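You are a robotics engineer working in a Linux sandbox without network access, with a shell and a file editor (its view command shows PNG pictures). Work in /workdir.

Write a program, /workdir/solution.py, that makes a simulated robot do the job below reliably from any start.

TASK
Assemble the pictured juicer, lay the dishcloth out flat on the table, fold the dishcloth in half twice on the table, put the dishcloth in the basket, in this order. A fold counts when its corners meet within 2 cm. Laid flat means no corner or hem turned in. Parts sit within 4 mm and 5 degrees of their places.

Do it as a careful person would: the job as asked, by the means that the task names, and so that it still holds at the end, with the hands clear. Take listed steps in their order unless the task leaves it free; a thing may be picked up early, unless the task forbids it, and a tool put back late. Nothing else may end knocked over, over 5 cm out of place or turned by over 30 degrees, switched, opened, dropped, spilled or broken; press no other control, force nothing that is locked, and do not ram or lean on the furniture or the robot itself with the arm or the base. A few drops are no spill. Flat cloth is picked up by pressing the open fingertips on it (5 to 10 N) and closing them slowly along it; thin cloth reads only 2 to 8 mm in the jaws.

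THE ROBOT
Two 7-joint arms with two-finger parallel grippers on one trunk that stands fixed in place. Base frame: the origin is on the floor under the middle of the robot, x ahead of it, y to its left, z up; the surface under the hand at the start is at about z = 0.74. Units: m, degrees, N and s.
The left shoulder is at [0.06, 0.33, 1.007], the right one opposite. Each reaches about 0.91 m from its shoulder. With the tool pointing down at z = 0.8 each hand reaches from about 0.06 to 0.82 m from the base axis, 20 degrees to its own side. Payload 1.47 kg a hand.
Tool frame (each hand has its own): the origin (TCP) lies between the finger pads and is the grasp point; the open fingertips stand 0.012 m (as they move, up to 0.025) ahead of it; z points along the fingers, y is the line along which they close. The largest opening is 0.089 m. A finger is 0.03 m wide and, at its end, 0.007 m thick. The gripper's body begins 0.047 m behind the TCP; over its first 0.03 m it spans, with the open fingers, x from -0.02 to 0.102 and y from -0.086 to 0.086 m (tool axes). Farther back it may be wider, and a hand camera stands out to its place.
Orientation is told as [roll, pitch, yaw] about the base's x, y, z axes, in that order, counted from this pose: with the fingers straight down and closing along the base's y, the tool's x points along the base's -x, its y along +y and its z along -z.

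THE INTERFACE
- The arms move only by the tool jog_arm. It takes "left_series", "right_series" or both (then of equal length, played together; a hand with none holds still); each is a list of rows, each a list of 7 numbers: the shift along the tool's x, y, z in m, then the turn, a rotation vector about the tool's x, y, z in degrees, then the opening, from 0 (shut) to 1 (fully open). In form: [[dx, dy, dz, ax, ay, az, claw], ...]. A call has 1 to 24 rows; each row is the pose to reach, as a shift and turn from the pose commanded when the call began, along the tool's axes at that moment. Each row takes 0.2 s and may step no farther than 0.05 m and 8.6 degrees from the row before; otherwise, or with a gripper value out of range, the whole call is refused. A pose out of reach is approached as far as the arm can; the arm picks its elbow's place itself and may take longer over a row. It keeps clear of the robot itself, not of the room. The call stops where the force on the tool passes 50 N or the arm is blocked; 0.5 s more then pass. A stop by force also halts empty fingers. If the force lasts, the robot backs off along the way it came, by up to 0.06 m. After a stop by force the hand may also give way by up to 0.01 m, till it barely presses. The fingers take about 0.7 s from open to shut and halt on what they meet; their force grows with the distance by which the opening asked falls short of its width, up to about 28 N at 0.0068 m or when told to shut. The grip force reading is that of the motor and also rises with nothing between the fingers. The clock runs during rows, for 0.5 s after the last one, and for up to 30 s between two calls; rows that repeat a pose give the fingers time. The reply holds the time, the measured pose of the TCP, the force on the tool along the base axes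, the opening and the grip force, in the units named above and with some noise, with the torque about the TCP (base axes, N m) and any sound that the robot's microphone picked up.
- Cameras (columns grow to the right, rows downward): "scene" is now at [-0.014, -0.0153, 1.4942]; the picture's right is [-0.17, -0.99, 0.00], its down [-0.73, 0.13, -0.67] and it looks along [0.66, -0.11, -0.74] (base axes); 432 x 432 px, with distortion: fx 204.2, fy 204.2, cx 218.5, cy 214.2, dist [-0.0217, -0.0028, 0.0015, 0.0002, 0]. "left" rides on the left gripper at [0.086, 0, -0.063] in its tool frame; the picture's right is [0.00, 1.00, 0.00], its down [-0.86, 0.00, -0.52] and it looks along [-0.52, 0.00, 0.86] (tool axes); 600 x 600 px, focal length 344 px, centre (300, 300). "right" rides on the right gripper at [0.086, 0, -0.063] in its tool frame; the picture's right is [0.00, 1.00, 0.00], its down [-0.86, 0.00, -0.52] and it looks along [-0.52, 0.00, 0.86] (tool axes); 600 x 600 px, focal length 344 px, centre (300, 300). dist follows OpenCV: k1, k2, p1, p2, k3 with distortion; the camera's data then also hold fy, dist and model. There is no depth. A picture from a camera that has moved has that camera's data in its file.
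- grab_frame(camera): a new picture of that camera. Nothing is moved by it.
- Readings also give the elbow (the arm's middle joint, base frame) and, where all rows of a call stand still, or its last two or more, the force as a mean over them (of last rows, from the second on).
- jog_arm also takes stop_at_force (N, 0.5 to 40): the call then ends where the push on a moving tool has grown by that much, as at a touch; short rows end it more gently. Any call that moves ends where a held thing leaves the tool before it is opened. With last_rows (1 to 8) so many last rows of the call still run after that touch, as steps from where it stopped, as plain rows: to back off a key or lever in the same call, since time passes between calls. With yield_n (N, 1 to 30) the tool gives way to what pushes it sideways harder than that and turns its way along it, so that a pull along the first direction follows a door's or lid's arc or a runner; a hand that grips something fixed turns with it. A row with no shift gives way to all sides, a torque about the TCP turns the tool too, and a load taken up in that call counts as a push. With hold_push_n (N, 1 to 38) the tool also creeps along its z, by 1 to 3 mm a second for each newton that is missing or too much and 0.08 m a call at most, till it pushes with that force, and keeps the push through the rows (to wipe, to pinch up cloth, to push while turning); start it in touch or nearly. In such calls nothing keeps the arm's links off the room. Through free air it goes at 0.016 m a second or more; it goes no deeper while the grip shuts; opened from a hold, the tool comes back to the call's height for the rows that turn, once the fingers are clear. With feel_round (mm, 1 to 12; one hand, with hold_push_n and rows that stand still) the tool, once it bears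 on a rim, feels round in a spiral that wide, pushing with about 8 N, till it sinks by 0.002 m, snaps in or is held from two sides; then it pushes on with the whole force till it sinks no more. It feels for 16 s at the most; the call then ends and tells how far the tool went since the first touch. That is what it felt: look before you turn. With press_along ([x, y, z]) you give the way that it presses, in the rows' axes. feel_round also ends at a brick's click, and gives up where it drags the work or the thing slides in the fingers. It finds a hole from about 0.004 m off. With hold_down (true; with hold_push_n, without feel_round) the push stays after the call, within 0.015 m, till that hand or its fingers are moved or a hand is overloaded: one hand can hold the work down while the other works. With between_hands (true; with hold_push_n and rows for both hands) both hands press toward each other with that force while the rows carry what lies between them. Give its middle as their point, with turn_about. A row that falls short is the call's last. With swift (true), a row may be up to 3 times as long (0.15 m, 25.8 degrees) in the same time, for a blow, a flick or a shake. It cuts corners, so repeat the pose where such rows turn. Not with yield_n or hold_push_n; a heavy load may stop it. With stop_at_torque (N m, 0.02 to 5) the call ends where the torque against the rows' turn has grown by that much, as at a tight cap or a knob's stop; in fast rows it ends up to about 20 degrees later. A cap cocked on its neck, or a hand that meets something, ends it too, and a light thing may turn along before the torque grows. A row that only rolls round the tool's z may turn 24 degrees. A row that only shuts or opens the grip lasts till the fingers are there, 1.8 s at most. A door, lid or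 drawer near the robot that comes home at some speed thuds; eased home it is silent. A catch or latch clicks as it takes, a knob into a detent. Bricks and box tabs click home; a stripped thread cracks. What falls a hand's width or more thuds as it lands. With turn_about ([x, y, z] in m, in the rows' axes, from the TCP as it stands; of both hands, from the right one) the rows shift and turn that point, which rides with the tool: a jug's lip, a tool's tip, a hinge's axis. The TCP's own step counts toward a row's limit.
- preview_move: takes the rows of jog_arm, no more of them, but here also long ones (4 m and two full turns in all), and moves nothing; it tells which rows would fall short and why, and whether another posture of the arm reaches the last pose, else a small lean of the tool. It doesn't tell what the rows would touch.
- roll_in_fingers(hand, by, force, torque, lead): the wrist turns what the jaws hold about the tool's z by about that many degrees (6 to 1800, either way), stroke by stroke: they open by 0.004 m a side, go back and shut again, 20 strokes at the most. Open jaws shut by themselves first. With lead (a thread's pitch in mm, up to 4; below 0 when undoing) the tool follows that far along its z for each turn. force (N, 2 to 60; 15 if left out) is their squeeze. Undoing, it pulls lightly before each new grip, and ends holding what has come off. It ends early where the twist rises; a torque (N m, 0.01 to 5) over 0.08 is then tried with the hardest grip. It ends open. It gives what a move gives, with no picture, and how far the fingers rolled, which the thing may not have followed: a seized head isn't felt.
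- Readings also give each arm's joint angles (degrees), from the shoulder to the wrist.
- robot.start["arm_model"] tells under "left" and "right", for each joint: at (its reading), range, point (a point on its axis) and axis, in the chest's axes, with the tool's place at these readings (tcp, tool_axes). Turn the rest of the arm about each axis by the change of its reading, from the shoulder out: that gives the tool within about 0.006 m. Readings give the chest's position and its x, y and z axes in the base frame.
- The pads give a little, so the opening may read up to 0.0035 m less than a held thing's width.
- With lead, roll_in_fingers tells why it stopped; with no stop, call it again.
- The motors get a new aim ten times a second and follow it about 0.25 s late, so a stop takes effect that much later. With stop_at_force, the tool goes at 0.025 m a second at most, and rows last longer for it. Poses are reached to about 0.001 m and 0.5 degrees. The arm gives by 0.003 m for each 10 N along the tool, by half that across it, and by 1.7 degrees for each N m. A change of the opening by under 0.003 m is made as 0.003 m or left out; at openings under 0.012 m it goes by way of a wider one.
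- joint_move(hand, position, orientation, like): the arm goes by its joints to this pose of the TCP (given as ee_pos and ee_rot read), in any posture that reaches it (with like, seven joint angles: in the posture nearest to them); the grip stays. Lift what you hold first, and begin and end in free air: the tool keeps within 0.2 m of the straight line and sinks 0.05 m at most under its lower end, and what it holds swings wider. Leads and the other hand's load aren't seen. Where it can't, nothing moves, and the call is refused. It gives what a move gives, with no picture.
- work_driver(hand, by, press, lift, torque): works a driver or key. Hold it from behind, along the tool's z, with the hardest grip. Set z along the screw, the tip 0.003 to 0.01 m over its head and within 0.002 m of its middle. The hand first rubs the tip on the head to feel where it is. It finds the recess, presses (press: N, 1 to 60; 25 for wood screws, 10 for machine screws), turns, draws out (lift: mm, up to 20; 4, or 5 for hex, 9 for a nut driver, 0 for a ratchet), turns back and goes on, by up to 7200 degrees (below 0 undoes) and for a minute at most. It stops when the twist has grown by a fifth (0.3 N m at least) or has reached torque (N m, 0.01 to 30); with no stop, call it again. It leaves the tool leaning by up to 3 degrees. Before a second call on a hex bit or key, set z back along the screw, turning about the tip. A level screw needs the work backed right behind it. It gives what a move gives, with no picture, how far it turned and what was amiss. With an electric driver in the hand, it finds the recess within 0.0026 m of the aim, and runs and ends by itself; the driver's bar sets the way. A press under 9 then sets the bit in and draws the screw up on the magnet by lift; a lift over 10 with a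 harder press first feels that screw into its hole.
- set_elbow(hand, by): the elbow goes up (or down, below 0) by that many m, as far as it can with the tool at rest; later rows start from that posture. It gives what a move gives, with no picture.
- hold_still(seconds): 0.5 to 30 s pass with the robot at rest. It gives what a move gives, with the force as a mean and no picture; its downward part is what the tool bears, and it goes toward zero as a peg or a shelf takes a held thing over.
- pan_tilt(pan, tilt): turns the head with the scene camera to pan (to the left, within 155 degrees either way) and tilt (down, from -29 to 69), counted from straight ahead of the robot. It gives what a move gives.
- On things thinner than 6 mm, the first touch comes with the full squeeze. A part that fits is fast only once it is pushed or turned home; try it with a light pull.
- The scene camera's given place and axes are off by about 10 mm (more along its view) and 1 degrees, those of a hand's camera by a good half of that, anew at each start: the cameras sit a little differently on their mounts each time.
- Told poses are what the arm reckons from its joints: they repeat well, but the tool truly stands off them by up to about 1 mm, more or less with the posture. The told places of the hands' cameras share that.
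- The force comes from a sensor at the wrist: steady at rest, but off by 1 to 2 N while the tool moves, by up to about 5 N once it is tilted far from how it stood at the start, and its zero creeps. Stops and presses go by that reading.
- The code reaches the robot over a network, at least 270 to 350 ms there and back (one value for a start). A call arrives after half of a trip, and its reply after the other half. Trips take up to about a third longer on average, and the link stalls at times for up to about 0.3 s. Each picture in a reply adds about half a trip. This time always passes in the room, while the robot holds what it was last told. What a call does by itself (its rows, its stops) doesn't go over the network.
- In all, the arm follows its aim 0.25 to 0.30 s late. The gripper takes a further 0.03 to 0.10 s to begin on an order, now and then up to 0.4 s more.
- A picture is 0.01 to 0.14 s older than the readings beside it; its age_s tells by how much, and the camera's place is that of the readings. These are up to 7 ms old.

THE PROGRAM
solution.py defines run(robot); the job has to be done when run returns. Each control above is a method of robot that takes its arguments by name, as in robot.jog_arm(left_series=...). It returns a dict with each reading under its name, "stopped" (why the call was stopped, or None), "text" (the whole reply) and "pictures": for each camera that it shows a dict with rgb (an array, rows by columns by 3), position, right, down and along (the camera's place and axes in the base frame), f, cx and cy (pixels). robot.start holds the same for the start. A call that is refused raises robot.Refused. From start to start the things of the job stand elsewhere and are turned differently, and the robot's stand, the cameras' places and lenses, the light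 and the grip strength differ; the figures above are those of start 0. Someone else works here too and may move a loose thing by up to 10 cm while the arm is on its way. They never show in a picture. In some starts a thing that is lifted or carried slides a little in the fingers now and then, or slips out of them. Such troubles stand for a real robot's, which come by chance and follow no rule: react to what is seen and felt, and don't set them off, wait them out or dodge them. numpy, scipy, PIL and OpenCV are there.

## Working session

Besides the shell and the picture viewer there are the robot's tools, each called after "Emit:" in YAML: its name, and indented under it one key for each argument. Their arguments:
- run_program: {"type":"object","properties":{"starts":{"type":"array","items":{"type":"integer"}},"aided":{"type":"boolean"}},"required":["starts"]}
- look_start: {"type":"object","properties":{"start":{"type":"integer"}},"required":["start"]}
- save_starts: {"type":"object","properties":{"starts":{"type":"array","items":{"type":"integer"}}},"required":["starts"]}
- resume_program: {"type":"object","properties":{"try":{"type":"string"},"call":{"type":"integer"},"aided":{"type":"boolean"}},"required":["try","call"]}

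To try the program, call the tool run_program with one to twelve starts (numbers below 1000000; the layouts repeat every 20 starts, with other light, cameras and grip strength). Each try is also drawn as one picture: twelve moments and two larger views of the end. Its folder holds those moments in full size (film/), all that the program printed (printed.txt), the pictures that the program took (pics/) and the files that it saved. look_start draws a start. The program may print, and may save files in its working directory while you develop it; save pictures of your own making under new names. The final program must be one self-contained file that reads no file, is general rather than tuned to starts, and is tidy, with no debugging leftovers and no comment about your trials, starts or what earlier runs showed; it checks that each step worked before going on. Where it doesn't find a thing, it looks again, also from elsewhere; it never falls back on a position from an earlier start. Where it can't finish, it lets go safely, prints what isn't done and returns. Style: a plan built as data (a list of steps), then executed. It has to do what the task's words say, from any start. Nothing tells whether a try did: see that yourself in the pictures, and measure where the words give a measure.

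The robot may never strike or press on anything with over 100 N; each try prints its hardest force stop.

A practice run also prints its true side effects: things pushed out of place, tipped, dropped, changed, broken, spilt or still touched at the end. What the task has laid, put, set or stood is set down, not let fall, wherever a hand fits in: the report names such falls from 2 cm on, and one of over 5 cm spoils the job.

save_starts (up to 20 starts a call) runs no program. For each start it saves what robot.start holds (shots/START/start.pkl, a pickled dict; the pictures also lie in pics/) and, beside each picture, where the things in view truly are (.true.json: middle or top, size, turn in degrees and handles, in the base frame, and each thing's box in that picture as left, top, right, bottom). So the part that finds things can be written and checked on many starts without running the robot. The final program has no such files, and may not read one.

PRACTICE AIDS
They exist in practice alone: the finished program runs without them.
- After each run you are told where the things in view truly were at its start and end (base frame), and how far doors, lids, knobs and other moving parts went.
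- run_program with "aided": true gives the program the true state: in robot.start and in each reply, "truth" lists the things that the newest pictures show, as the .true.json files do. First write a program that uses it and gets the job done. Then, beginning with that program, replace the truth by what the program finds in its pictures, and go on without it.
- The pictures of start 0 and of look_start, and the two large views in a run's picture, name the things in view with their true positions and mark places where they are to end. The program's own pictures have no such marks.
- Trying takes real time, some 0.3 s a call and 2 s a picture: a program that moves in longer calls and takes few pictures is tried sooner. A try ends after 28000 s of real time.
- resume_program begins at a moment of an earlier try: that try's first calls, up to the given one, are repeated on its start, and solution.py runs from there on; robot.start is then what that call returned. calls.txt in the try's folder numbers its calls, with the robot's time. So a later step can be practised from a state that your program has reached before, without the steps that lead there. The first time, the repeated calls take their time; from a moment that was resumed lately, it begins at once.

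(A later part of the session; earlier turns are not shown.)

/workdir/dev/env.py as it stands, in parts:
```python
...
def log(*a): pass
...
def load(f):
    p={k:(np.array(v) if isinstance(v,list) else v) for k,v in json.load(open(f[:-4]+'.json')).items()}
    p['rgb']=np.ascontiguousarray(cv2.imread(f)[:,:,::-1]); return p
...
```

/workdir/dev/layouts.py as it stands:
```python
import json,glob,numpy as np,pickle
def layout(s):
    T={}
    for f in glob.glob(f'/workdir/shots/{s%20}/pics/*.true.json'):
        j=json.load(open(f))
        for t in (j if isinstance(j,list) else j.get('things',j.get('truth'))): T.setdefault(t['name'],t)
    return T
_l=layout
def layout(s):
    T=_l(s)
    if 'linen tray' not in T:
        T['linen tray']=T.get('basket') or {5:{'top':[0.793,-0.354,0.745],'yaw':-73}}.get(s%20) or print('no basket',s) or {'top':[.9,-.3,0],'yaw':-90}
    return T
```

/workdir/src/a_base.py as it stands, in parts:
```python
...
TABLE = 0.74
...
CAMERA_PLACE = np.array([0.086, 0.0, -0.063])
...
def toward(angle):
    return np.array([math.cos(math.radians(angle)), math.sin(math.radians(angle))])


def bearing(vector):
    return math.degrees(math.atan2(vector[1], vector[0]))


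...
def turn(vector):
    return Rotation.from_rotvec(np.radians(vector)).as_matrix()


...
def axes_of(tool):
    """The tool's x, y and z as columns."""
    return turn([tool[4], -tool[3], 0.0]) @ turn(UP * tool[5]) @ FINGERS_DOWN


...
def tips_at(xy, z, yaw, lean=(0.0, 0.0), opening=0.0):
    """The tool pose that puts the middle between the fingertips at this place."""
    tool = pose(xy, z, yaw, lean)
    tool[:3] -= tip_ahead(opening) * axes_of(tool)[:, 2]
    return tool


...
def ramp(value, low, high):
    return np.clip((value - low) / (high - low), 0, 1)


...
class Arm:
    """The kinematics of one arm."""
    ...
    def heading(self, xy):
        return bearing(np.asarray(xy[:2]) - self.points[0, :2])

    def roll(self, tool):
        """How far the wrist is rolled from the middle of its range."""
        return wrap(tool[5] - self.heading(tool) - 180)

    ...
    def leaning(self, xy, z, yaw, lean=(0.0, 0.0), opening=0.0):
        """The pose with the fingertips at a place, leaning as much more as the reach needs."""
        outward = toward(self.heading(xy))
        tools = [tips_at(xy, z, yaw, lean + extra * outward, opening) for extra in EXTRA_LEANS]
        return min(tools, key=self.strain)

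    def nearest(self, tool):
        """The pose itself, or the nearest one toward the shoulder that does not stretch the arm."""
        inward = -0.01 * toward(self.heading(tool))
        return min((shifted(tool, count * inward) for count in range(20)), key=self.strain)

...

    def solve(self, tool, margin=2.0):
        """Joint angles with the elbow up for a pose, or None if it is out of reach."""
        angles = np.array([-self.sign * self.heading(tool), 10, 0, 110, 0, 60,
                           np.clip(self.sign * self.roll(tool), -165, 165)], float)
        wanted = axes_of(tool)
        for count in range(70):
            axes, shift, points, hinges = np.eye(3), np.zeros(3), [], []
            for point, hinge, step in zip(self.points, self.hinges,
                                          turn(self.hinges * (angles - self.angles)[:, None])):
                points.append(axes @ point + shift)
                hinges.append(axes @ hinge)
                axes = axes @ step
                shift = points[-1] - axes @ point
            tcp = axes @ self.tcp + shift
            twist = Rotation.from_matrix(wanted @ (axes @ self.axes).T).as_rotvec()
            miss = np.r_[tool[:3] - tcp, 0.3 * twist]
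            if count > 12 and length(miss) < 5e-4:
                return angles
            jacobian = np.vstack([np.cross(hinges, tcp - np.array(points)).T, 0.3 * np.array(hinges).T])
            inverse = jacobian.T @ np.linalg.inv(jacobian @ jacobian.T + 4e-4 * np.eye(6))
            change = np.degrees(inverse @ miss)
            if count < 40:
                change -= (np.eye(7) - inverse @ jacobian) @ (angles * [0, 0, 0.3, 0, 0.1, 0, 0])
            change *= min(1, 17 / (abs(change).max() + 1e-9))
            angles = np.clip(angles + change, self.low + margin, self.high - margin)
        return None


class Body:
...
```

```bash
cd /workdir && for s in 21 33 35 36; do grep -E "^KIN|OOR|REFUSED" runs/016_start$s/log.txt | python3 -c "
import sys,re
L=sys.stdin.read().split('\n'); out=[]
for i,l in enumerate(L):
    if l.startswith('KIN  y') and 'False' in l and not L[i+1].startswith('KIN lay'): continue
    if l.startswith('  #'): l='   '+l[l.find('OOR')-11:][:130]
    l=re.sub(r'(\d\.\d\d)\d+',r'\1',l); l=re.sub(r'[ ,]+',' ',l).replace('. ',' ')
    print(l[:170])
"; done; cat runs/016_start{22,23,24,25,28,29}/log.txt | grep "^PIN 0" | sort | tr -s ' ' | sed 's/\. / /g; s/\.\]/]/g' | cut -c5-
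```

```text
KIN 0 0.19 ([0.07 0.28 1.30] [0.08 -0.32 1.30] ([ 65 -1 4 87 0 94 -111.]) ([15 -4 2 90 0 94 17.]))
 left hand OOR: row 4 (row 4: the arm would meet the other arm; short by 0.01 m and 0.0 degrees) 
KIN y -0.20 True 1.6 ([0.10 0.19 1.26] [0.08 -0.32 1.30] ([ 71 19 2 62 -1 100 -107.]) ([15 -4 2 90 0 94 17.]))
KIN lay False 4.1 ([0.09 0.24 1.29] [0.14 -0.27 1.28] ([ 65 7 4 128 -1 45 -111.]) ([ 38 11 -9 123 2 46 27.]))
KIN 0 0.24 ([0.09 0.27 1.29] [0.14 -0.31 1.29] ([ 50 3 14 82 -1 94 -116.]) ([ 7 6 9 79 -1 95 16.]))
 left hand OOR: row 4 (row 4: the arm would meet the other arm; short by 0.01 m and 0.0 degrees) 
KIN y -0.20 True 1.8 ([0.13 0.18 1.25] [0.14 -0.31 1.29] ([ 56 23 17 56 -7 102 -109.]) ([ 7 6 9 79 -1 95 16.]))
KIN lay False 4.1 ([0.12 0.24 1.28] [0.20 -0.30 1.26] ([ 47 11 17 124 -4 46 -113.]) ([ 2 20 26 112 -12 50 34.]))
KIN 0 0.29 ([0.11 0.24 1.28] [0.19 -0.29 1.27] ([ 54 9 6 75 -1 96 -121.]) ([14 18 -0 63 0 99 14.]))
 left hand OOR: row 4 (row 4: the arm would meet the other arm; short by 0.01 m and 1.0 degrees) 
KIN y -0.20 True 1.6 ([0.14 0.18 1.25] [0.19 -0.29 1.27] ([ 58 25 8 53 -4 100 -116.]) ([14 18 -0 63 0 99 14.]))
KIN lay False 4.1 ([0.12 0.22 1.27] [0.23 -0.29 1.24] ([ 54 15 5 118 -2 47 -121.]) ([ 7 28 19 100 -11 54 31.]))
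KIN 0 0.34 ([0.13 0.22 1.27] [0.24 -0.28 1.23] ([ 52 16 3 66 -1 99 -126.]) ([ 12 29 2 46 -1 102 13.]))
 left hand OOR: row 4 (row 4: the arm would meet the other arm; short by 0.00 m and 0.0 degrees) 
KIN y -0.20 True 1.6 ([0.15 0.18 1.24] [0.24 -0.29 1.23] ([ 56 26 6 53 -3 92 -120.]) ([ 12 29 2 47 -1 102 13.]))
KIN lay False 4.3 ([0.14 0.21 1.26] [0.26 -0.27 1.21] ([ 51 19 3 111 -1 50 -126.]) ([ 10 36 15 87 -10 59 28.]))

KIN 1 0.19 ([0.07 0.28 1.30] [0.09 -0.32 1.30] ([61 -1 8 87 0 94 69.]) ([15 -4 2 90 0 94 17.]))
 left hand OOR: row 4 (row 4: the arm would meet the other arm; short by 0.01 m and 0.0 degrees) 
KIN y -0.20 True 1.7 ([0.10 0.19 1.26] [0.09 -0.32 1.30] ([ 69 19 4 62 -1 100 73.]) ([15 -4 2 90 0 94 17.]))
KIN lay False 4.2 ([0.09 0.24 1.29] [0.14 -0.26 1.28] ([ 64 7 5 128 -1 45 70.]) ([ 40 11 -12 123 3 46 26.]))
KIN 1 0.24 ([0.09 0.26 1.29] [0.13 -0.31 1.29] ([50 4 14 81 -1 95 64.]) ([ 6 6 10 79 -1 95 16.]))
 left hand OOR: row 4 (row 4: the arm would meet the other arm; short by 0.01 m and 0.0 degrees) 
KIN y -0.20 True 1.7 ([0.13 0.18 1.25] [0.13 -0.31 1.29] ([ 56 23 17 56 -7 102 71.]) ([ 6 6 10 79 -1 95 16.]))
KIN lay False 4.1 ([0.12 0.24 1.28] [0.20 -0.30 1.26] ([ 48 11 16 124 -4 46 67.]) ([ 2 20 26 112 -11 50 34.]))
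KIN 1 0.29 ([0.11 0.24 1.28] [0.19 -0.29 1.26] ([56 9 3 75 -1 96 59.]) ([12 18 2 63 -1 99 14.]))
 left hand OOR: row 4 (row 4: the arm would meet the other arm; short by 0.02 m and 1.0 degrees) 
KIN y -0.20 True 1.7 ([0.14 0.18 1.25] [0.19 -0.29 1.26] ([59 23 5 56 -2 99 63.]) ([ 12 18 2 63 -1 100 14.]))
KIN lay False 4.3 ([0.12 0.22 1.27] [0.23 -0.29 1.24] ([ 57 14 1 118 -0 47 59.]) ([ 4 28 22 100 -13 54 32.]))
KIN 1 0.34 ([0.13 0.22 1.27] [0.24 -0.29 1.23] ([53 16 1 66 -1 99 54.]) ([ 11 29 3 47 -1 101 13.]))
 left hand OOR: row 4 (row 4: the arm would meet the other arm; short by 0.02 m and 2.0 degrees) 
KIN y -0.20 True 1.7 ([0.15 0.19 1.25] [0.24 -0.29 1.23] ([56 23 3 56 -1 94 59.]) ([ 11 29 3 47 -1 101 13.]))
KIN lay False 4.3 ([0.14 0.21 1.26] [0.27 -0.29 1.21] ([ 51 19 3 112 -1 49 54.]) ([ 6 37 21 86 -15 59 30.]))

 othing moved
 left hand OOR: row 19 (row 19: the arm would meet the other arm; short by 0.01 m and 4.0 degrees) 
KIN 2 0.19 ([-0.02 0.31 1.29] [0.11 -0.12 1.21] ([ 13 -24 36 105 14 95 -104.]) ([-93 -49 62 86 46 113 -19.]))
 left hand OOR: row 1 (row 1: the arm would meet the other arm; short by 0.02 m and 4.0 degrees) 
KIN y -0.20 True 1.1 ([-0.02 0.31 1.29] [0.11 -0.12 1.21] ([ 13 -24 36 105 14 95 -104.]) ([-93 -49 62 86 46 113 -19.]))
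 left hand OOR: row 2 (row 2: the arm would meet the other arm; short by 0.00 m and 4.0 degrees) 
KIN lay True 3.1 ([-0.02 0.32 1.29] [0.11 -0.30 1.29] ([ 14 -24 35 104 13 95 -110.]) ([-8 2 35 84 -2 95 28.]))
KIN 2 0.24 ([0.09 0.26 1.29] [0.26 -0.43 1.19] ([ 49 4 16 82 -1 95 -116.]) ([-39 55 116 74 -58 120 52.]))
 left hand OOR: row 2 (row 2: the arm would meet the other arm; short by 0.01 m and 5.0 degrees) 
KIN y -0.52 True 1.5 ([0.14 0.09 1.17] [0.19 -0.53 1.17] ([ 67 47 18 48 -20 32 -96.]) ([-67 61 122 67 -70 128 15.]))
KIN lay False 5.6 ([0.12 0.24 1.28] [0.31 -0.46 1.07] ([ 44 11 20 124 -5 46 -113.]) ([-38 78 96 106 -77 92 70.]))
KIN 2 0.29 ([0.11 0.24 1.28] [0.30 -0.38 1.17] ([ 57 9 2 75 -0 96 -121.]) ([-23 61 121 57 -78 130 46.]))
 left hand OOR: row 2 (row 2: the arm would meet the other arm; short by 0.01 m and 3.0 degrees) 
KIN y -0.44 True 1.3 ([0.14 0.12 1.20] [0.25 -0.48 1.16] ([ 67 38 7 53 -6 47 -106.]) ([-48 64 125 58 -82 132 22.]))
KIN lay False 5.6 ([0.12 0.22 1.27] [0.34 -0.43 1.00] ([ 56 14 3 118 -1 47 -121.]) ([-30 92 106 95 -91 106 64.]))
 right hand OOR: row 1 
 othing moved
 left hand OOR: row 20 (row 20: the arm would meet the other arm; short by 0.01 m and 3.0 degrees) 
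KIN 2 0.34 ([0.10 0.28 1.29] [0.27 -0.21 1.17] ([ 13 2 37 85 -1 94 -110.]) ([ 39 60 -118 42 89 127 -11.]))
 left hand OOR: row 1 (row 1: the arm would meet the other arm; short by 0.02 m and 4.0 degrees) 
KIN y -0.20 True 1.2 ([0.10 0.28 1.29] [0.27 -0.21 1.17] ([ 13 2 37 85 -1 94 -110.]) ([ 39 60 -118 42 89 127 -11.]))
KIN lay False 6.1 ([0.19 0.24 1.25] [0.24 -0.22 1.21] ([ 21 23 36 111 -17 51 -114.]) ([ 31 36 -12 86 8 59 17.]))

 othing moved
 left hand OOR: row 15 (row 15: the arm would meet the other arm; short by 0.02 m and 0.0 degrees) 
KIN 3 0.19 ([-0.09 0.16 1.20] [0.11 -0.12 1.21] ([-37 -55 49 101 43 114 18.]) ([-93 -49 62 86 46 113 -20.]))
 left hand OOR: row 1 (row 1: the arm would meet the other arm; short by 0.02 m and 0.0 degrees) 
KIN y -0.20 True 1.1 ([-0.09 0.16 1.20] [0.11 -0.12 1.21] ([-37 -55 49 101 43 114 18.]) ([-93 -49 62 86 46 113 -20.]))
KIN lay True 4.5 ([-0.10 0.16 1.19] [0.16 -0.28 1.28] ([-36 -58 53 102 47 113 21.]) ([10 12 30 78 -6 92 40.]))
 othing moved
 left hand OOR: row 15 (row 15: the arm would meet the other arm; short by 0.03 m and 0.0 degrees) | stops so far: 1 {'stops so fa
KIN 3 0.24 ([-0.06 0.17 1.23] [0.17 -0.14 1.20] ([-38 -46 54 99 38 108 19.]) ([ 72 51 -112 74 54 117 -19.]))
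 left hand OOR: row 1 (row 1: the arm would meet the other arm; short by 0.02 m and 0.0 degrees) | stops so far: 1 {'stops so far
KIN y -0.20 True 1.1 ([-0.06 0.17 1.23] [0.17 -0.14 1.20] ([-38 -46 54 99 38 108 19.]) ([ 72 51 -112 74 54 117 -19.]))
KIN lay True 5.3 ([-0.08 0.14 1.19] [0.14 -0.24 1.27] ([-39 -54 70 110 49 94 23.]) ([ 54 15 -30 93 7 75 24.]))
KIN 3 0.29 ([0.11 0.24 1.28] [0.30 -0.38 1.17] ([56 9 3 75 -0 96 59.]) ([-23 61 120 57 -78 130 46.]))
 left hand OOR: row 2 (row 2: the arm would meet the other arm; short by 0.01 m and 3.0 degrees) | stops so far: 2 {'stops so far
KIN y -0.44 True 1.3 ([0.14 0.12 1.20] [0.25 -0.48 1.16] ([67 37 7 54 -6 47 73.]) ([-48 64 125 58 -82 132 22.]))
KIN lay False 4.8 ([0.13 0.22 1.27] [0.33 -0.43 1.00] ([ 54 15 4 118 -1 48 59.]) ([-30 93 106 95 -91 106 64.]))
 right hand OOR: row 1 | stops so far: 2 {'stops so far': 2}
KIN 3 0.34 ([0.13 0.22 1.27] [0.30 -0.34 1.17] ([52 16 2 66 -1 99 54.]) ([-13 61 122 42 -94 129 36.]))
 left hand OOR: row 2 (row 2: the arm is stretched; short by 0.00 m and 1.0 degrees) | stops so far: 2 {'stops so far': 2}
KIN y -0.52 True 1.3 ([0.16 0.06 1.09] [0.23 -0.45 1.21] ([68 63 5 23 -5 32 70.]) ([-48 41 70 46 -43 105 -2.]))
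KIN lay False 5.6 ([0.14 0.21 1.26] [0.31 -0.37 1.15] ([ 54 19 0 112 0 49 54.]) ([-20 54 63 84 -49 72 48.]))

0.04 -0.008 w 0.0 0.0 lifted [-14 -17 -69] down [ -6 -17 -3] released [ -7 -16 -53]
0.04 -0.008 w 0.0027 0.0027 lifted [-0 -2 -3] down [-0 -2 -2] released [-18 -3 -53]
0.04 -0.008 w 0.0028 0.0028 lifted [ 2 -16 12] down [ 1 -15 12] released [ -6 -25 -39]
0.04 -0.008 w 0.0043 0.004 lifted [-13 -27 -16] down [-22 -25 -3] released [-34 -37 -53]
0.04 -0.008 w 0.0073 0.0024 lifted [-33 -12 -69] down [-23 -12 -3] released [-10 -16 -53]
0.04 -0.008 w 0.0126 0.003 lifted [ -4 -27 -69] down [ 3 -26 -3] released [ -1 -26 -47]
0.04 0.0 w 0.0023 0.0023 lifted [-10 -13 -13] down [-16 -12 -3] released [-38 -8 -53]
0.04 0.0 w 0.003 0.003 lifted [ -6 -8 -11] down [-11 -7 -3] released [-25 -13 -53]
0.04 0.0 w 0.0036 0.0032 lifted [ -5 -19 -33] down [-10 -5 -3] released [-25 -6 -53]
0.04 0.0 w 0.004 0.0037 lifted [-1 -8 13] down [-2 -7 14] released [ -9 -7 -37]
0.04 0.0 w 0.0045 0.0035 lifted [-12 -11 -67] down [-13 -11 -3] released [-29 -12 -50]
0.04 0.0 w 0.0119 0.0115 lifted [-31 -16 -69] down [-23 -22 -3] released [-15 -24 -53]
0.04 0.005 w 0.0021 0.0 lifted [-12 -17 -54] down [ -9 -18 2] released [ 5 -16 -37]
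0.04 0.005 w 0.0023 0.0023 lifted [ -8 -10 -15] down [-15 -12 -3] released [-28 -13 -53]
0.04 0.005 w 0.0027 0.0027 lifted [ -7 -12 -14] down [-14 -12 -2] released [-18 -15 -41]
0.04 0.005 w 0.0028 0.0028 lifted [-10 -13 -13] down [-16 -13 -3] released [-47 -1 -53]
0.04 0.005 w 0.0043 0.004 lifted [-16 -33 -10] down [-22 -28 -3] released [-38 -25 -53]
0.04 0.005 w 0.0044 0.0044 lifted [ -4 -24 -12] down [-10 -24 -3] released [-20 -24 -53]
0.04 0.011 w 0.0022 0.0022 lifted [ -7 -15 -15] down [-16 -16 -3] released [-31 -16 -53]
0.04 0.011 w 0.0025 0.0025 lifted [-31 -16 -69] down [-24 -16 -3] released [-32 -15 -53]
0.04 0.011 w 0.0068 0.003 lifted [ -6 -41 -14] down [-15 -40 -3] released [-21 -38 -53]
0.04 0.011 w 0.0083 0.0022 lifted [-21 -4 -31] down [-29 1 3] released [-40 -8 -53]
0.04 0.011 w 0.0112 0.0053 lifted [-20 -7 -10] down [-26 -19 12] released [-40 -20 -38]
0.04 0.011 w 0.0123 0.0119 lifted [-43 -29 -69] down [-37 -31 -3] released [-31 -32 -53]
0.05 -0.008 w 0.0 0.0 lifted [-37 -58 -69] down [-29 -58 -3] released [-31 -41 -53]
0.05 -0.008 w 0.0029 0.0029 lifted [ -0 -16 0] down [ -0 -16 0] released [ -8 -26 -53]
0.05 -0.008 w 0.0032 0.0032 lifted [ -0 -16 1] down [ -0 -16 1] released [ -9 -15 -39]
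0.05 -0.008 w 0.0041 0.0041 lifted [ -4 -21 -10] down [ -9 -22 -3] released [-12 -24 -53]
0.05 -0.008 w 0.0065 0.0032 lifted [ 11 -16 -67] down [ 9 -14 -3] released [ -5 -16 -53]
0.05 -0.008 w 0.0139 0.0136 lifted [-17 -20 -12] down [ -4 -20 -3] released [ -3 -20 -53]
0.05 0.0 w 0.003 0.003 lifted [-30 -9 -69] down [-22 -11 -4] released [-18 -16 -53]
0.05 0.0 w 0.0034 0.0034 lifted [ -1 -12 -10] down [ 0 -15 -3] released [ -5 -20 -53]
0.05 0.0 w 0.0037 0.0037 lifted [ 3 -25 27] down [ 3 -24 27] released [-28 -20 -28]
0.05 0.0 w 0.0067 0.0035 lifted [ -1 -22 -5] down [ -1 -22 -2] released [-17 -25 -53]
0.05 0.0 w 0.0077 0.0073 lifted [-42 -15 -69] down [-49 -11 -3] released [-43 -15 -53]
0.05 0.0 w 0.013 0.013 lifted [ -3 -11 -7] down [ -1 -12 -3] released [ -3 -17 -53]
0.05 0.005 w 0.0027 0.0027 lifted [-10 -13 -14] down [-17 -14 -3] released [-31 -15 -53]
0.05 0.005 w 0.0031 0.0028 lifted [-24 -20 -26] down [-19 -14 -3] released [-30 -14 -53]
0.05 0.005 w 0.0047 0.0045 lifted [ -3 -12 -69] down [-10 -19 -3] released [-24 -21 -53]
0.05 0.005 w 0.0067 0.003 lifted [ -6 -16 -17] down [-15 -16 -3] released [-20 -17 -47]
0.05 0.005 w 0.0068 0.004 lifted [ 7 -30 -23] down [ 3 -16 -4] released [-16 -14 -47]
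0.05 0.005 w 0.0073 0.0066 lifted [-2 -0 2] down [-3 0 4] released [-26 -8 -53]
0.05 0.011 w 0.0028 0.0028 lifted [ -5 -12 -19] down [-16 -13 -3] released [-34 -5 -53]
0.05 0.011 w 0.003 0.003 lifted [-11 -14 -13] down [-16 -14 -3] released [-32 -14 -53]
0.05 0.011 w 0.0032 0.0024 lifted [ 4 -34 -69] down [ 11 -36 -3] released [ 22 -38 -53]
0.05 0.011 w 0.0073 0.004 lifted [-16 -13 -5] down [-17 -13 -2] released [-32 -22 -47]
0.05 0.011 w 0.0083 0.0072 lifted [-15 -18 -34] down [-21 -14 -3] released [-25 -21 -53]
0.05 0.011 w 0.0096 0.0092 lifted [-16 -31 -69] down [-14 -22 -3] released [-21 -21 -53]
0.06 -0.008 w 0.0023 0.0023 lifted [ -9 -13 -14] down [-16 -14 -3] released [-39 -14 -53]
0.06 -0.008 w 0.003 0.003 lifted [ -5 -12 -7] down [ -9 -12 -3] released [-21 -14 -53]
0.06 -0.008 w 0.0037 0.0037 lifted [ -1 -23 16] down [ -1 -24 16] released [-21 -18 -41]
0.06 -0.008 w 0.0061 0.0029 lifted [ -0 -14 1] down [ 0 -15 1] released [ -5 -20 -53]
0.06 -0.008 w 0.008 0.0025 lifted [-11 -16 -69] down [-16 -19 -2] released [-35 -20 -44]
0.06 -0.008 w 0.0112 0.0032 lifted [-51 -9 -69] down [-46 -6 -3] released [-36 -12 -53]
0.06 0.0 w 0.0027 0.0027 lifted [ 1 -14 -3] down [ 0 -14 -3] released [-44 -19 -53]
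0.06 0.0 w 0.0037 0.0028 lifted [ -1 -13 -1] down [ -1 -13 -1] released [-21 -13 -53]
0.06 0.0 w 0.0067 0.0065 lifted [-24 -16 -69] down [-21 -16 -3] released [-36 -17 -53]
0.06 0.0 w 0.0068 0.0029 lifted [ 1 -9 -22] down [-1 -2 -4] released [ -5 -11 -53]
0.06 0.0 w 0.0073 0.0049 lifted [ -2 -18 4] down [ -2 -18 4] released [-34 -29 -34]
0.06 0.0 w 0.0111 0.0037 lifted [ -3 -12 -20] down [-12 -11 -3] released [-17 -13 -45]
0.06 0.005 w 0.0025 0.0025 lifted [ 21 -9 -69] down [23 2 -3] released [ 15 -2 -53]
0.06 0.005 w 0.0034 0.0034 lifted [ -8 -16 -11] down [-13 -15 -3] released [-34 6 -53]
0.06 0.005 w 0.004 0.004 lifted [-49 -18 -69] down [-63 -12 -3] released [-80 -23 -53]
0.06 0.005 w 0.0047 0.0037 lifted [ -5 -16 -1] down [ -6 -17 -1] released [-26 -21 -44]
0.06 0.005 w 0.0078 0.0048 lifted [ 4 -10 -54] down [ 4 -20 -4] released [ -5 -16 -44]
0.06 0.005 w 0.0084 0.0046 lifted [ -9 -6 -15] down [-18 -8 -3] released [-36 -16 -53]
0.06 0.011 w 0.0 0.0 lifted [-77 -2 -69] down [-69 -2 -3] released [-54 -12 -53]
0.06 0.011 w 0.0035 0.0035 lifted [ -5 -10 -69] down [-7 -8 -3] released [-20 -11 -53]
0.06 0.011 w 0.004 0.004 lifted [-20 -4 -54] down [-33 -14 -3] released [-46 -21 -53]
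0.06 0.011 w 0.0056 0.0052 lifted [-10 -16 -28] down [-16 -15 -3] released [-21 -19 -53]
0.06 0.011 w 0.0076 0.003 lifted [-10 -12 -18] down [-18 -16 -3] released [-24 -21 -53]
0.06 0.011 w 0.0087 0.0031 lifted [-13 -21 -30] down [-11 -24 -3] released [-24 -26 -53]
```

```bash
cd /workdir && cat > dev/caps.py <<'E'
def chain(A,angles):
    axes, shift, points, hinges = np.eye(3), np.zeros(3), [], []
    for point, hinge, step in zip(A.points, A.hinges, turn(A.hinges * (np.array(angles) - A.angles)[:, None])):
        points.append(axes @ point + shift); hinges.append(axes@hinge)
        axes = axes @ step; shift = points[-1] - axes @ point
    return np.array(points), axes @ A.tcp + shift, axes @ A.axes, np.array(hinges)
def links(A,angles):
    P,tcp,ax,H=chain(A,angles); z=ax[:,2]
    top=tcp-A.wrist_back*z
    return {'col':(P[0]-[0,0,.3],P[0]),'up':(P[0],P[3]),'fore':(P[3],P[5]),'wr':(P[5],top),'hand':(top,tcp-0.06*z),'cam':(tcp-0.1*z,tcp+ax@CAMERA_PLACE),'fing':(tcp-0.06*z,tcp)}
def segd(a,b):
    t=np.linspace(0,1,25)[:,None]; p=a[0]+t*(a[1]-a[0]); q=b[0]+t*(b[1]-b[0])
    return np.linalg.norm(p[:,None]-q[None],axis=2).min()
def gaps(AL,AR,ql,qr):
    L,R=links(AL,ql),links(AR,qr)
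    return sorted((round(float(segd(a,b)),3),n,m) for n,a in L.items() for m,b in R.items())
E
cat > dev/t1.py <<'E'
exec(open('dev/env.py').read()); exec(open('dev/caps.py').read())
import re
st=pickle.load(open('shots/1/start.pkl','rb')); AL,AR=Arm(st,'left'),Arm(st,'right')
P,tcp,ax,H=chain(AR,[0,0,0,90,0,90,0]); print(P,tcp,H,AR.low,AR.high,AR.wrist_back,AR.wrist_aside)
for s in (21,33,35,36):
    L=open(f'runs/016_start{s}/log.txt').read().split('\n')
    best=[]
    for i,l in enumerate(L):
        if not l.startswith('KIN'): continue
        q=[np.array(x.split(),float) for x in re.findall(r'\(\[([^\],]*)\]\)',l)]
        g=gaps(AL,AR,*q)
        if 'would meet' in L[i-1]: print(s,'MEET',g[:3])
        else: best.append(g[0])
    print(s,'free',sorted(best)[:4])
E
python3 dev/t1.py
```

```text
[[ 0.0601 -0.3301  1.007 ]
 [ 0.0601 -0.3301  1.007 ]
 [ 0.0601 -0.3301  1.3   ]
 [ 0.1127 -0.3301  1.3   ]
 [ 0.4552 -0.33    1.3775]
 [ 0.4552 -0.33    1.3775]
 [ 0.5312 -0.3299  1.2805]] [ 0.5312 -0.3299  1.1307] [[ 0.      0.      1.    ]
 [-0.0004  1.      0.    ]
 [ 0.0001  0.      1.    ]
 [-0.0004  1.      0.    ]
 [ 1.      0.0004 -0.0001]
 [-0.0004  1.     -0.    ]
 [ 0.     -0.     -1.    ]] [-175. -116. -175.   -3. -175.  -95. -175.] [175. 118. 175. 181. 175. 178. 175.] 0.24678238547467207 0.07591110024257612Traceback (most recent call last):
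  File "/workdir/dev/t1.py", line 11, in <module>
    g=gaps(AL,AR,*q)
TypeError: gaps() missing 2 required positional arguments: 'ql' and 'qr'
```

```bash
cd /workdir && sed -i "s/        q=\[np.array(x.split(),float) for x in re.findall(r'\\\\(\\\\\[(\[^\\\\\],\]\*)\\\\\]\\\\)',l)\]/        q=[np.array(x.split(','),float) for x in re.findall(r'\\\\[([^\\\\]]*)\\\\]',l)[2:4]]/" dev/t1.py && sed -i '/^P,tcp/d' dev/t1.py && grep "q=" dev/t1.py && python3 dev/t1.py
```

```text
        q=[np.array(x.split(','),float) for x in re.findall(r'\[([^\]]*)\]',l)[2:4]]
21 MEET [(0.084, 'hand', 'fore'), (0.093, 'wr', 'fore'), (0.132, 'cam', 'fore')]
21 MEET [(0.089, 'hand', 'fore'), (0.103, 'wr', 'fore'), (0.125, 'cam', 'fore')]
21 MEET [(0.087, 'hand', 'fore'), (0.11, 'cam', 'fore'), (0.113, 'wr', 'fore')]
21 MEET [(0.083, 'hand', 'fore'), (0.089, 'cam', 'fore'), (0.108, 'fing', 'fore')]
21 free [(0.125, 'hand', 'fore'), (0.139, 'hand', 'fore'), (0.143, 'hand', 'fore'), (0.151, 'hand', 'fore')]
33 MEET [(0.084, 'hand', 'fore'), (0.092, 'wr', 'fore'), (0.132, 'cam', 'fore')]
33 MEET [(0.089, 'hand', 'fore'), (0.104, 'wr', 'fore'), (0.125, 'cam', 'fore')]
33 MEET [(0.098, 'hand', 'fore'), (0.119, 'cam', 'fore'), (0.12, 'wr', 'fore')]
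33 MEET [(0.106, 'hand', 'fore'), (0.111, 'cam', 'fore'), (0.127, 'fing', 'fore')]
33 free [(0.134, 'hand', 'fore'), (0.142, 'hand', 'fore'), (0.147, 'hand', 'fore'), (0.156, 'hand', 'fore')]
35 MEET [(0.097, 'cam', 'fore'), (0.099, 'cam', 'up'), (0.145, 'hand', 'fore')]
35 MEET [(0.225, 'hand', 'fore'), (0.227, 'wr', 'fore'), (0.243, 'hand', 'wr')]
35 MEET [(0.053, 'cam', 'up'), (0.087, 'fing', 'fore'), (0.091, 'fing', 'up')]
35 MEET [(0.085, 'cam', 'up'), (0.089, 'fing', 'fore'), (0.096, 'fing', 'up')]
35 MEET [(0.157, 'cam', 'fore'), (0.163, 'cam', 'up'), (0.178, 'hand', 'fore')]
35 free [(0.072, 'cam', 'up'), (0.096, 'cam', 'up'), (0.097, 'cam', 'fore'), (0.098, 'hand', 'fore')]
36 MEET [(0.149, 'hand', 'fore'), (0.151, 'cam', 'fore'), (0.16, 'fing', 'fore')]
36 MEET [(0.161, 'cam', 'fore'), (0.161, 'hand', 'fore'), (0.168, 'fing', 'fore')]
36 MEET [(0.089, 'fing', 'fore'), (0.097, 'fing', 'up'), (0.112, 'hand', 'fore')]
36 free [(0.094, 'cam', 'fore'), (0.095, 'hand', 'fore'), (0.101, 'fing', 'fore'), (0.103, 'hand', 'fore')]
```

```bash
cd /workdir && cp src/a_base.py dev/cache/a_base_old.py && python3 - <<'E'
p='/workdir/src/a_base.py'; s=open(p).read()
s=s.replace('''    def solve(self, tool, margin=2.0):
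        """Joint angles with the elbow up for a pose, or None if it is out of reach."""
        angles = np.array([-self.sign * self.heading(tool), 10, 0, 110, 0, 60,
                           np.clip(self.sign * self.roll(tool), -165, 165)], float)
        wanted = axes_of(tool)
''','''    def solve(self, tool, margin=2.0, elbow_out=0.0):
        """Joint angles for a pose with the elbow up and this far outward, or None if out of reach."""
        angles = np.array([-self.sign * self.heading(tool), 10, 0, 110, 0, 60,
                           np.clip(self.sign * self.roll(tool), -165, 165)], float)
        angles += elbow_out * np.array([-300, 200, 350, 0, -200, 0, 0])
        wanted, outward = axes_of(tool), np.r_[toward(self.heading(tool) + 90 * self.sign), 0]
''')
s=s.replace('''            if count < 40:
                change -= (np.eye(7) - inverse @ jacobian) @ (angles * [0, 0, 0.3, 0, 0.1, 0, 0])
''','''            if count < 40:
                wish = -angles * [0, 0, 0.3, 0, 0.1, 0, 0]
                if elbow_out:
                    sway = np.cross(hinges[:3], points[3] - np.array(points[:3])) @ outward
                    wish = np.r_[1500 * sway * (elbow_out - outward @ (points[3] - points[0])), np.zeros(4)]
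                change += (np.eye(7) - inverse @ jacobian) @ wish
''')
open(p,'w').write(s)
E
cat > dev/t1.py <<'E'
exec(open('dev/env.py').read()); exec(open('dev/caps.py').read()); exec(open('dev/layouts.py').read())
st=pickle.load(open('shots/1/start.pkl','rb')); AL,AR=Arm(st,'left'),Arm(st,'right')
def g(tl,tr,out):
    ql,qr=AL.solve(tl),AR.solve(tr,elbow_out=out)
    if ql is None or qr is None: return 'x'+'LR'[qr is None]+'    '
    m=gaps(AL,AR,ql,qr)[0]; return '%3d%s%s '%(m[0]*1000,m[1][0],m[2][0])
t=tips_at((0.55,-0.3),TABLE,150)
for out in (0.1,0.15,0.2):
    q=AR.solve(t,elbow_out=out); print(out,np.round(q),chain(AR,q)[0][3])
for xe in (0.195,0.295,0.345):
  for out in (0,0.1,0.16):
    for extra in (0,1):
      r=''
      for y in np.arange(-0.1,-0.53,-0.06):
        lean=extra*55*ramp(-y,0.02,0.35)*toward(-90)
        r+=g(AL.leaning((xe+0.03,y),TABLE+0.36,0,lean),AR.leaning((xe+0.29,y),TABLE+0.36,180),out)
      print(xe,out,extra,r)
for s in (0,5,6,7,11,12,14,19):
    c=np.array(layout(s)['dishcloth']['own_corners']); b=bearing(c[0]-c[3])
    print(s,[ ''.join(g(AL.nearest(tips_at(c[3]+[0,-.02,0],z,yl)),tips_at(c[0]+[-.02,-.02,0],TABLE,b+180),out) for z in (0.95,0.85,0.74)) for out in (0,0.16) for yl in (max(b,AL.heading(c[3])+20),b+180)])
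E
python3 dev/t1.py
```

```text
0.1 [-39.  31.  43. 122. -34.  39.  57.] [ 0.2263 -0.418   1.2378]
0.15 [-52.  41.  58. 120. -49.  47.  67.] [ 0.2269 -0.4693  1.2106]
0.2 [-60.  54.  69. 119. -63.  58.  74.] [ 0.2267 -0.5188  1.1659]
0.195 0 0 124hf  97hf  65hf  55hf  64hf  60hf  67hf  89hf 
0.195 0 1 171hf 180hf 171cu 134cu  98cu  74cu  86cu 111hf 
0.195 0.1 0 174hf  95hf  63hf  56hf  66hf  59hf  63hf  88hf 
0.195 0.1 1 215hf 178hf 168cu 134cu  99cu  74cu  87cu 109hf 
0.195 0.16 0 209hf 189hf 163hf 150cu 117cu  84cu  60cu  55cu 
0.195 0.16 1 244hf 251fu 216fu 186cu 145cu 106cu  76cu  64cu 
0.295 0 0 105hf  80hf  65hf  68hf  77hf  75hf  80hf 100hu 
0.295 0 1 149hf 159hf 166hf 149cu 129cu 111cu 109cu 122cu 
0.295 0.1 0 152hf 133hf 120hf 124hf 117cu  96cu  86cu  95cu 
0.295 0.1 1 191hf 202hf 206cf 183cu 155cu 125cu 103cu  94cu 
0.295 0.16 0 176hf 169hf 154hf 157hf 133cu 102cu  74cu  45cu 
0.295 0.16 1 207cf 219ff 219ff 201cu 170cu 134cu 100cu  61cu 
0.345 0 0  97hf  74hf  77hf  78hf  75hf  70hf  68hf  86hf 
0.345 0 1 141hf 149hf 144cf 137cf 123cu 104cu  90cu 125cu 
0.345 0.1 0 145hf 123hf 132hf 125hf 109cu  86cu  56cu  73cu 
0.345 0.1 1 183hf 187cf 180ff 172cu 150cu 118cu  76cu  82cu 
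0.345 0.16 0 152hf 137hf 136cf 136ff 114cu  80cu  46cu  54cu 
0.345 0.16 1 187hf 189ff 173ff 163ff 148ff 116cu  72cu  67cu 
0 [' 96hf  96hf 117hf ', ' 58cf  94cf 104cf ', '172ff 172hf 174hf ', '102cw 104ch 104cf ']
5 ['159hf 159hf 169hf ', '101cf 125cf 133cf ', '217fw 217hw 217hw ', '135ch 133ch 133cf ']
6 ['128hf 105hf 131hf ', '104cf 105hf 131hf ', '223cf 194hf 189hf ', '166cf 154ch 145cf ']
7 [' 86hf  74hf 124hf ', ' 71cf  74hf 124hf ', '187cf 167hf 176hf ', '133cf 138cf 143cf ']
11 [' 50hf  57hf 110hf ', ' 36cf  57hf 110hf ', '142cu 143cc 142cc ', ' 96cf 123cf 124cf ']
12 ['152hf 152hf 164hf ', ' 97cf 124cf 136cf ', '218fw 218hw 218hw ', '137cw 136ch 136cf ']
14 ['170hf 149hf 165hf ', '133cf 148cf 165hf ', '262hf 235hf 228hf ', '196cf 182ch 172cf ']
19 [' 89hf  89hf 118hf ', ' 55cf  89hf 118hf ', '171hf 171hf 174hf ', '110cf 122ch 122cf ']
```

```bash
cd /workdir && cat > dev/t1.py <<'E'
exec(open('dev/env.py').read()); exec(open('dev/caps.py').read()); exec(open('dev/layouts.py').read())
st=pickle.load(open('shots/1/start.pkl','rb')); AL,AR=Arm(st,'left'),Arm(st,'right')
from functools import lru_cache
@lru_cache(None)
def QL(x,y,yaw,ex): return AL.solve(AL.leaning((x,y),TABLE+0.36,yaw,ex*ramp(-y,0.02,0.35)*toward(-90)))
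@lru_cache(None)
def QR(x,y,out,lx,ly): return AR.solve(AR.leaning((x,y),TABLE+0.36,180,np.array([lx,ly])),elbow_out=out)
R=[]
for yaw,ex,out,(lx,ly) in itertools.product((0,180),(45,60),(0,0.12,0.18),((0,0),(25,0),(0,25),(0,-25),(20,20))):
    row=[]
    for xe in (0.195,0.245,0.295,0.345):
        m=[]
        for y in (-0.15,-0.28,-0.36,-0.43,-0.49):
            ql,qr=QL(xe+0.03,y,yaw,ex),QR(xe+0.29,y,out,lx,ly)
            m.append((0,'x','x') if ql is None or qr is None else min((d+(0.02 if a=='cam' else 0.03 if a=='fing' else 0),a,b) for d,a,b in gaps(AL,AR,ql,qr)))
        row.append(min(m))
    R.append((min(row)[0],yaw,ex,out,lx,ly,['%d%s%s'%(d*1000,a[0],b[0]) for d,a,b in row]))
for r in sorted(R,reverse=True)[:14]: print(r[1:])
E
time python3 dev/t1.py
```

```text
(180, 60, 0.18, 20, 20, ['176cc', '176cc', '176cc', '176cc'])
(180, 45, 0.18, 20, 20, ['170cc', '170cc', '170cc', '170cc'])
(180, 60, 0.12, 20, 20, ['163hf', '167hf', '176cc', '176cc'])
(180, 60, 0, 20, 20, ['159hf', '168hf', '172hf', '176cc'])
(0, 60, 0.18, 25, 0, ['149cu', '175hf', '175hh', '175hh'])
(180, 60, 0.18, 25, 0, ['148ch', '148ch', '148ch', '148ch'])
(180, 60, 0.12, 0, 25, ['147hu', '161hu', '148hf', '149hf'])
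(0, 45, 0.18, 25, 0, ['147hf', '159hf', '162hw', '161hw'])
(180, 45, 0.18, 25, 0, ['145ch', '145ch', '145ch', '145ch'])
(180, 60, 0.18, 0, 25, ['152hu', '166hu', '144hf', '142hf'])
(0, 45, 0.18, 20, 20, ['139cu', '161cu', '183cu', '190cf'])
(180, 60, 0.12, 25, 0, ['148ch', '148ch', '139hf', '148ch'])
(0, 60, 0.12, 25, 0, ['144cu', '166hf', '139hf', '162hf'])
(180, 45, 0.12, 0, 25, ['143hu', '155hu', '138hf', '141hf'])
real	0m5.106s
user	0m5.208s
sys	0m0.060s
```

```bash
cd /workdir && cat > dev/t2.py <<'E'
exec(open('dev/env.py').read()); exec(open('dev/caps.py').read()); exec(open('dev/layouts.py').read())
st=pickle.load(open('shots/1/start.pkl','rb')); AL,AR=Arm(st,'left'),Arm(st,'right')
def g(tl,tr,out):
    ql,qr=AL.solve(tl),AR.solve(tr,elbow_out=out)
    if ql is None or qr is None: return (0,'x','x')
    return min((d+(0.02 if a=='cam' else 0.03 if a=='fing' else 0),a,b) for d,a,b in gaps(AL,AR,ql,qr))
for out,lean in ((0,(0,0)),(0,(0,30)),(0,(15,25)),(0.16,(0,0)),(0.16,(0,25)),(0.16,(15,25))):
  r=[]
  for s in (0,5,6,7,11,12,14,19,1,16):
    c=np.array(layout(s)['dishcloth']['own_corners']); b=bearing(c[0]-c[3])
    m=min(g(AL.nearest(tips_at(c[3]+[0,-.02,0],z,b+180)),AR.leaning((c[0]+[-.02,-.02,0])[:2],TABLE+0.03,b+180,np.array(lean)),out) for z in (0.95,0.85,0.76))
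    r.append('%d%s%s'%(m[0]*1000,m[1][0],m[2][0]))
  print(out,lean,r)
E
python3 dev/t2.py
```

```text
no basket 1
0 (0, 0) ['78cf', '121cf', '107hf', '78hf', '50hf', '119cf', '149hf', '80cf', '138cf', '125cf']
no basket 1
0 (0, 30) ['147cf', '174cf', '178hf', '143hf', '101hf', '177cf', '211cf', '157hf', '198cf', '186cf']
no basket 1
0 (15, 25) ['137cf', '168cf', '165hf', '123hf', '83hf', '172cf', '205cf', '124cf', '191cf', '177cf']
no basket 1
0.16 (0, 0) ['117cw', '152cw', '164cf', '152cf', '113cf', '154cw', '191cf', '126cw', '178cw', '162cw']
no basket 1
0.16 (0, 25) ['144cf', '172cf', '182cf', '178cf', '155cf', '176cf', '209cf', '156cf', '197cf', '184cf']
no basket 1
0.16 (15, 25) ['137cf', '168cf', '174cf', '166cf', '138cf', '172cf', '205cf', '143cf', '191cf', '177cf']
```

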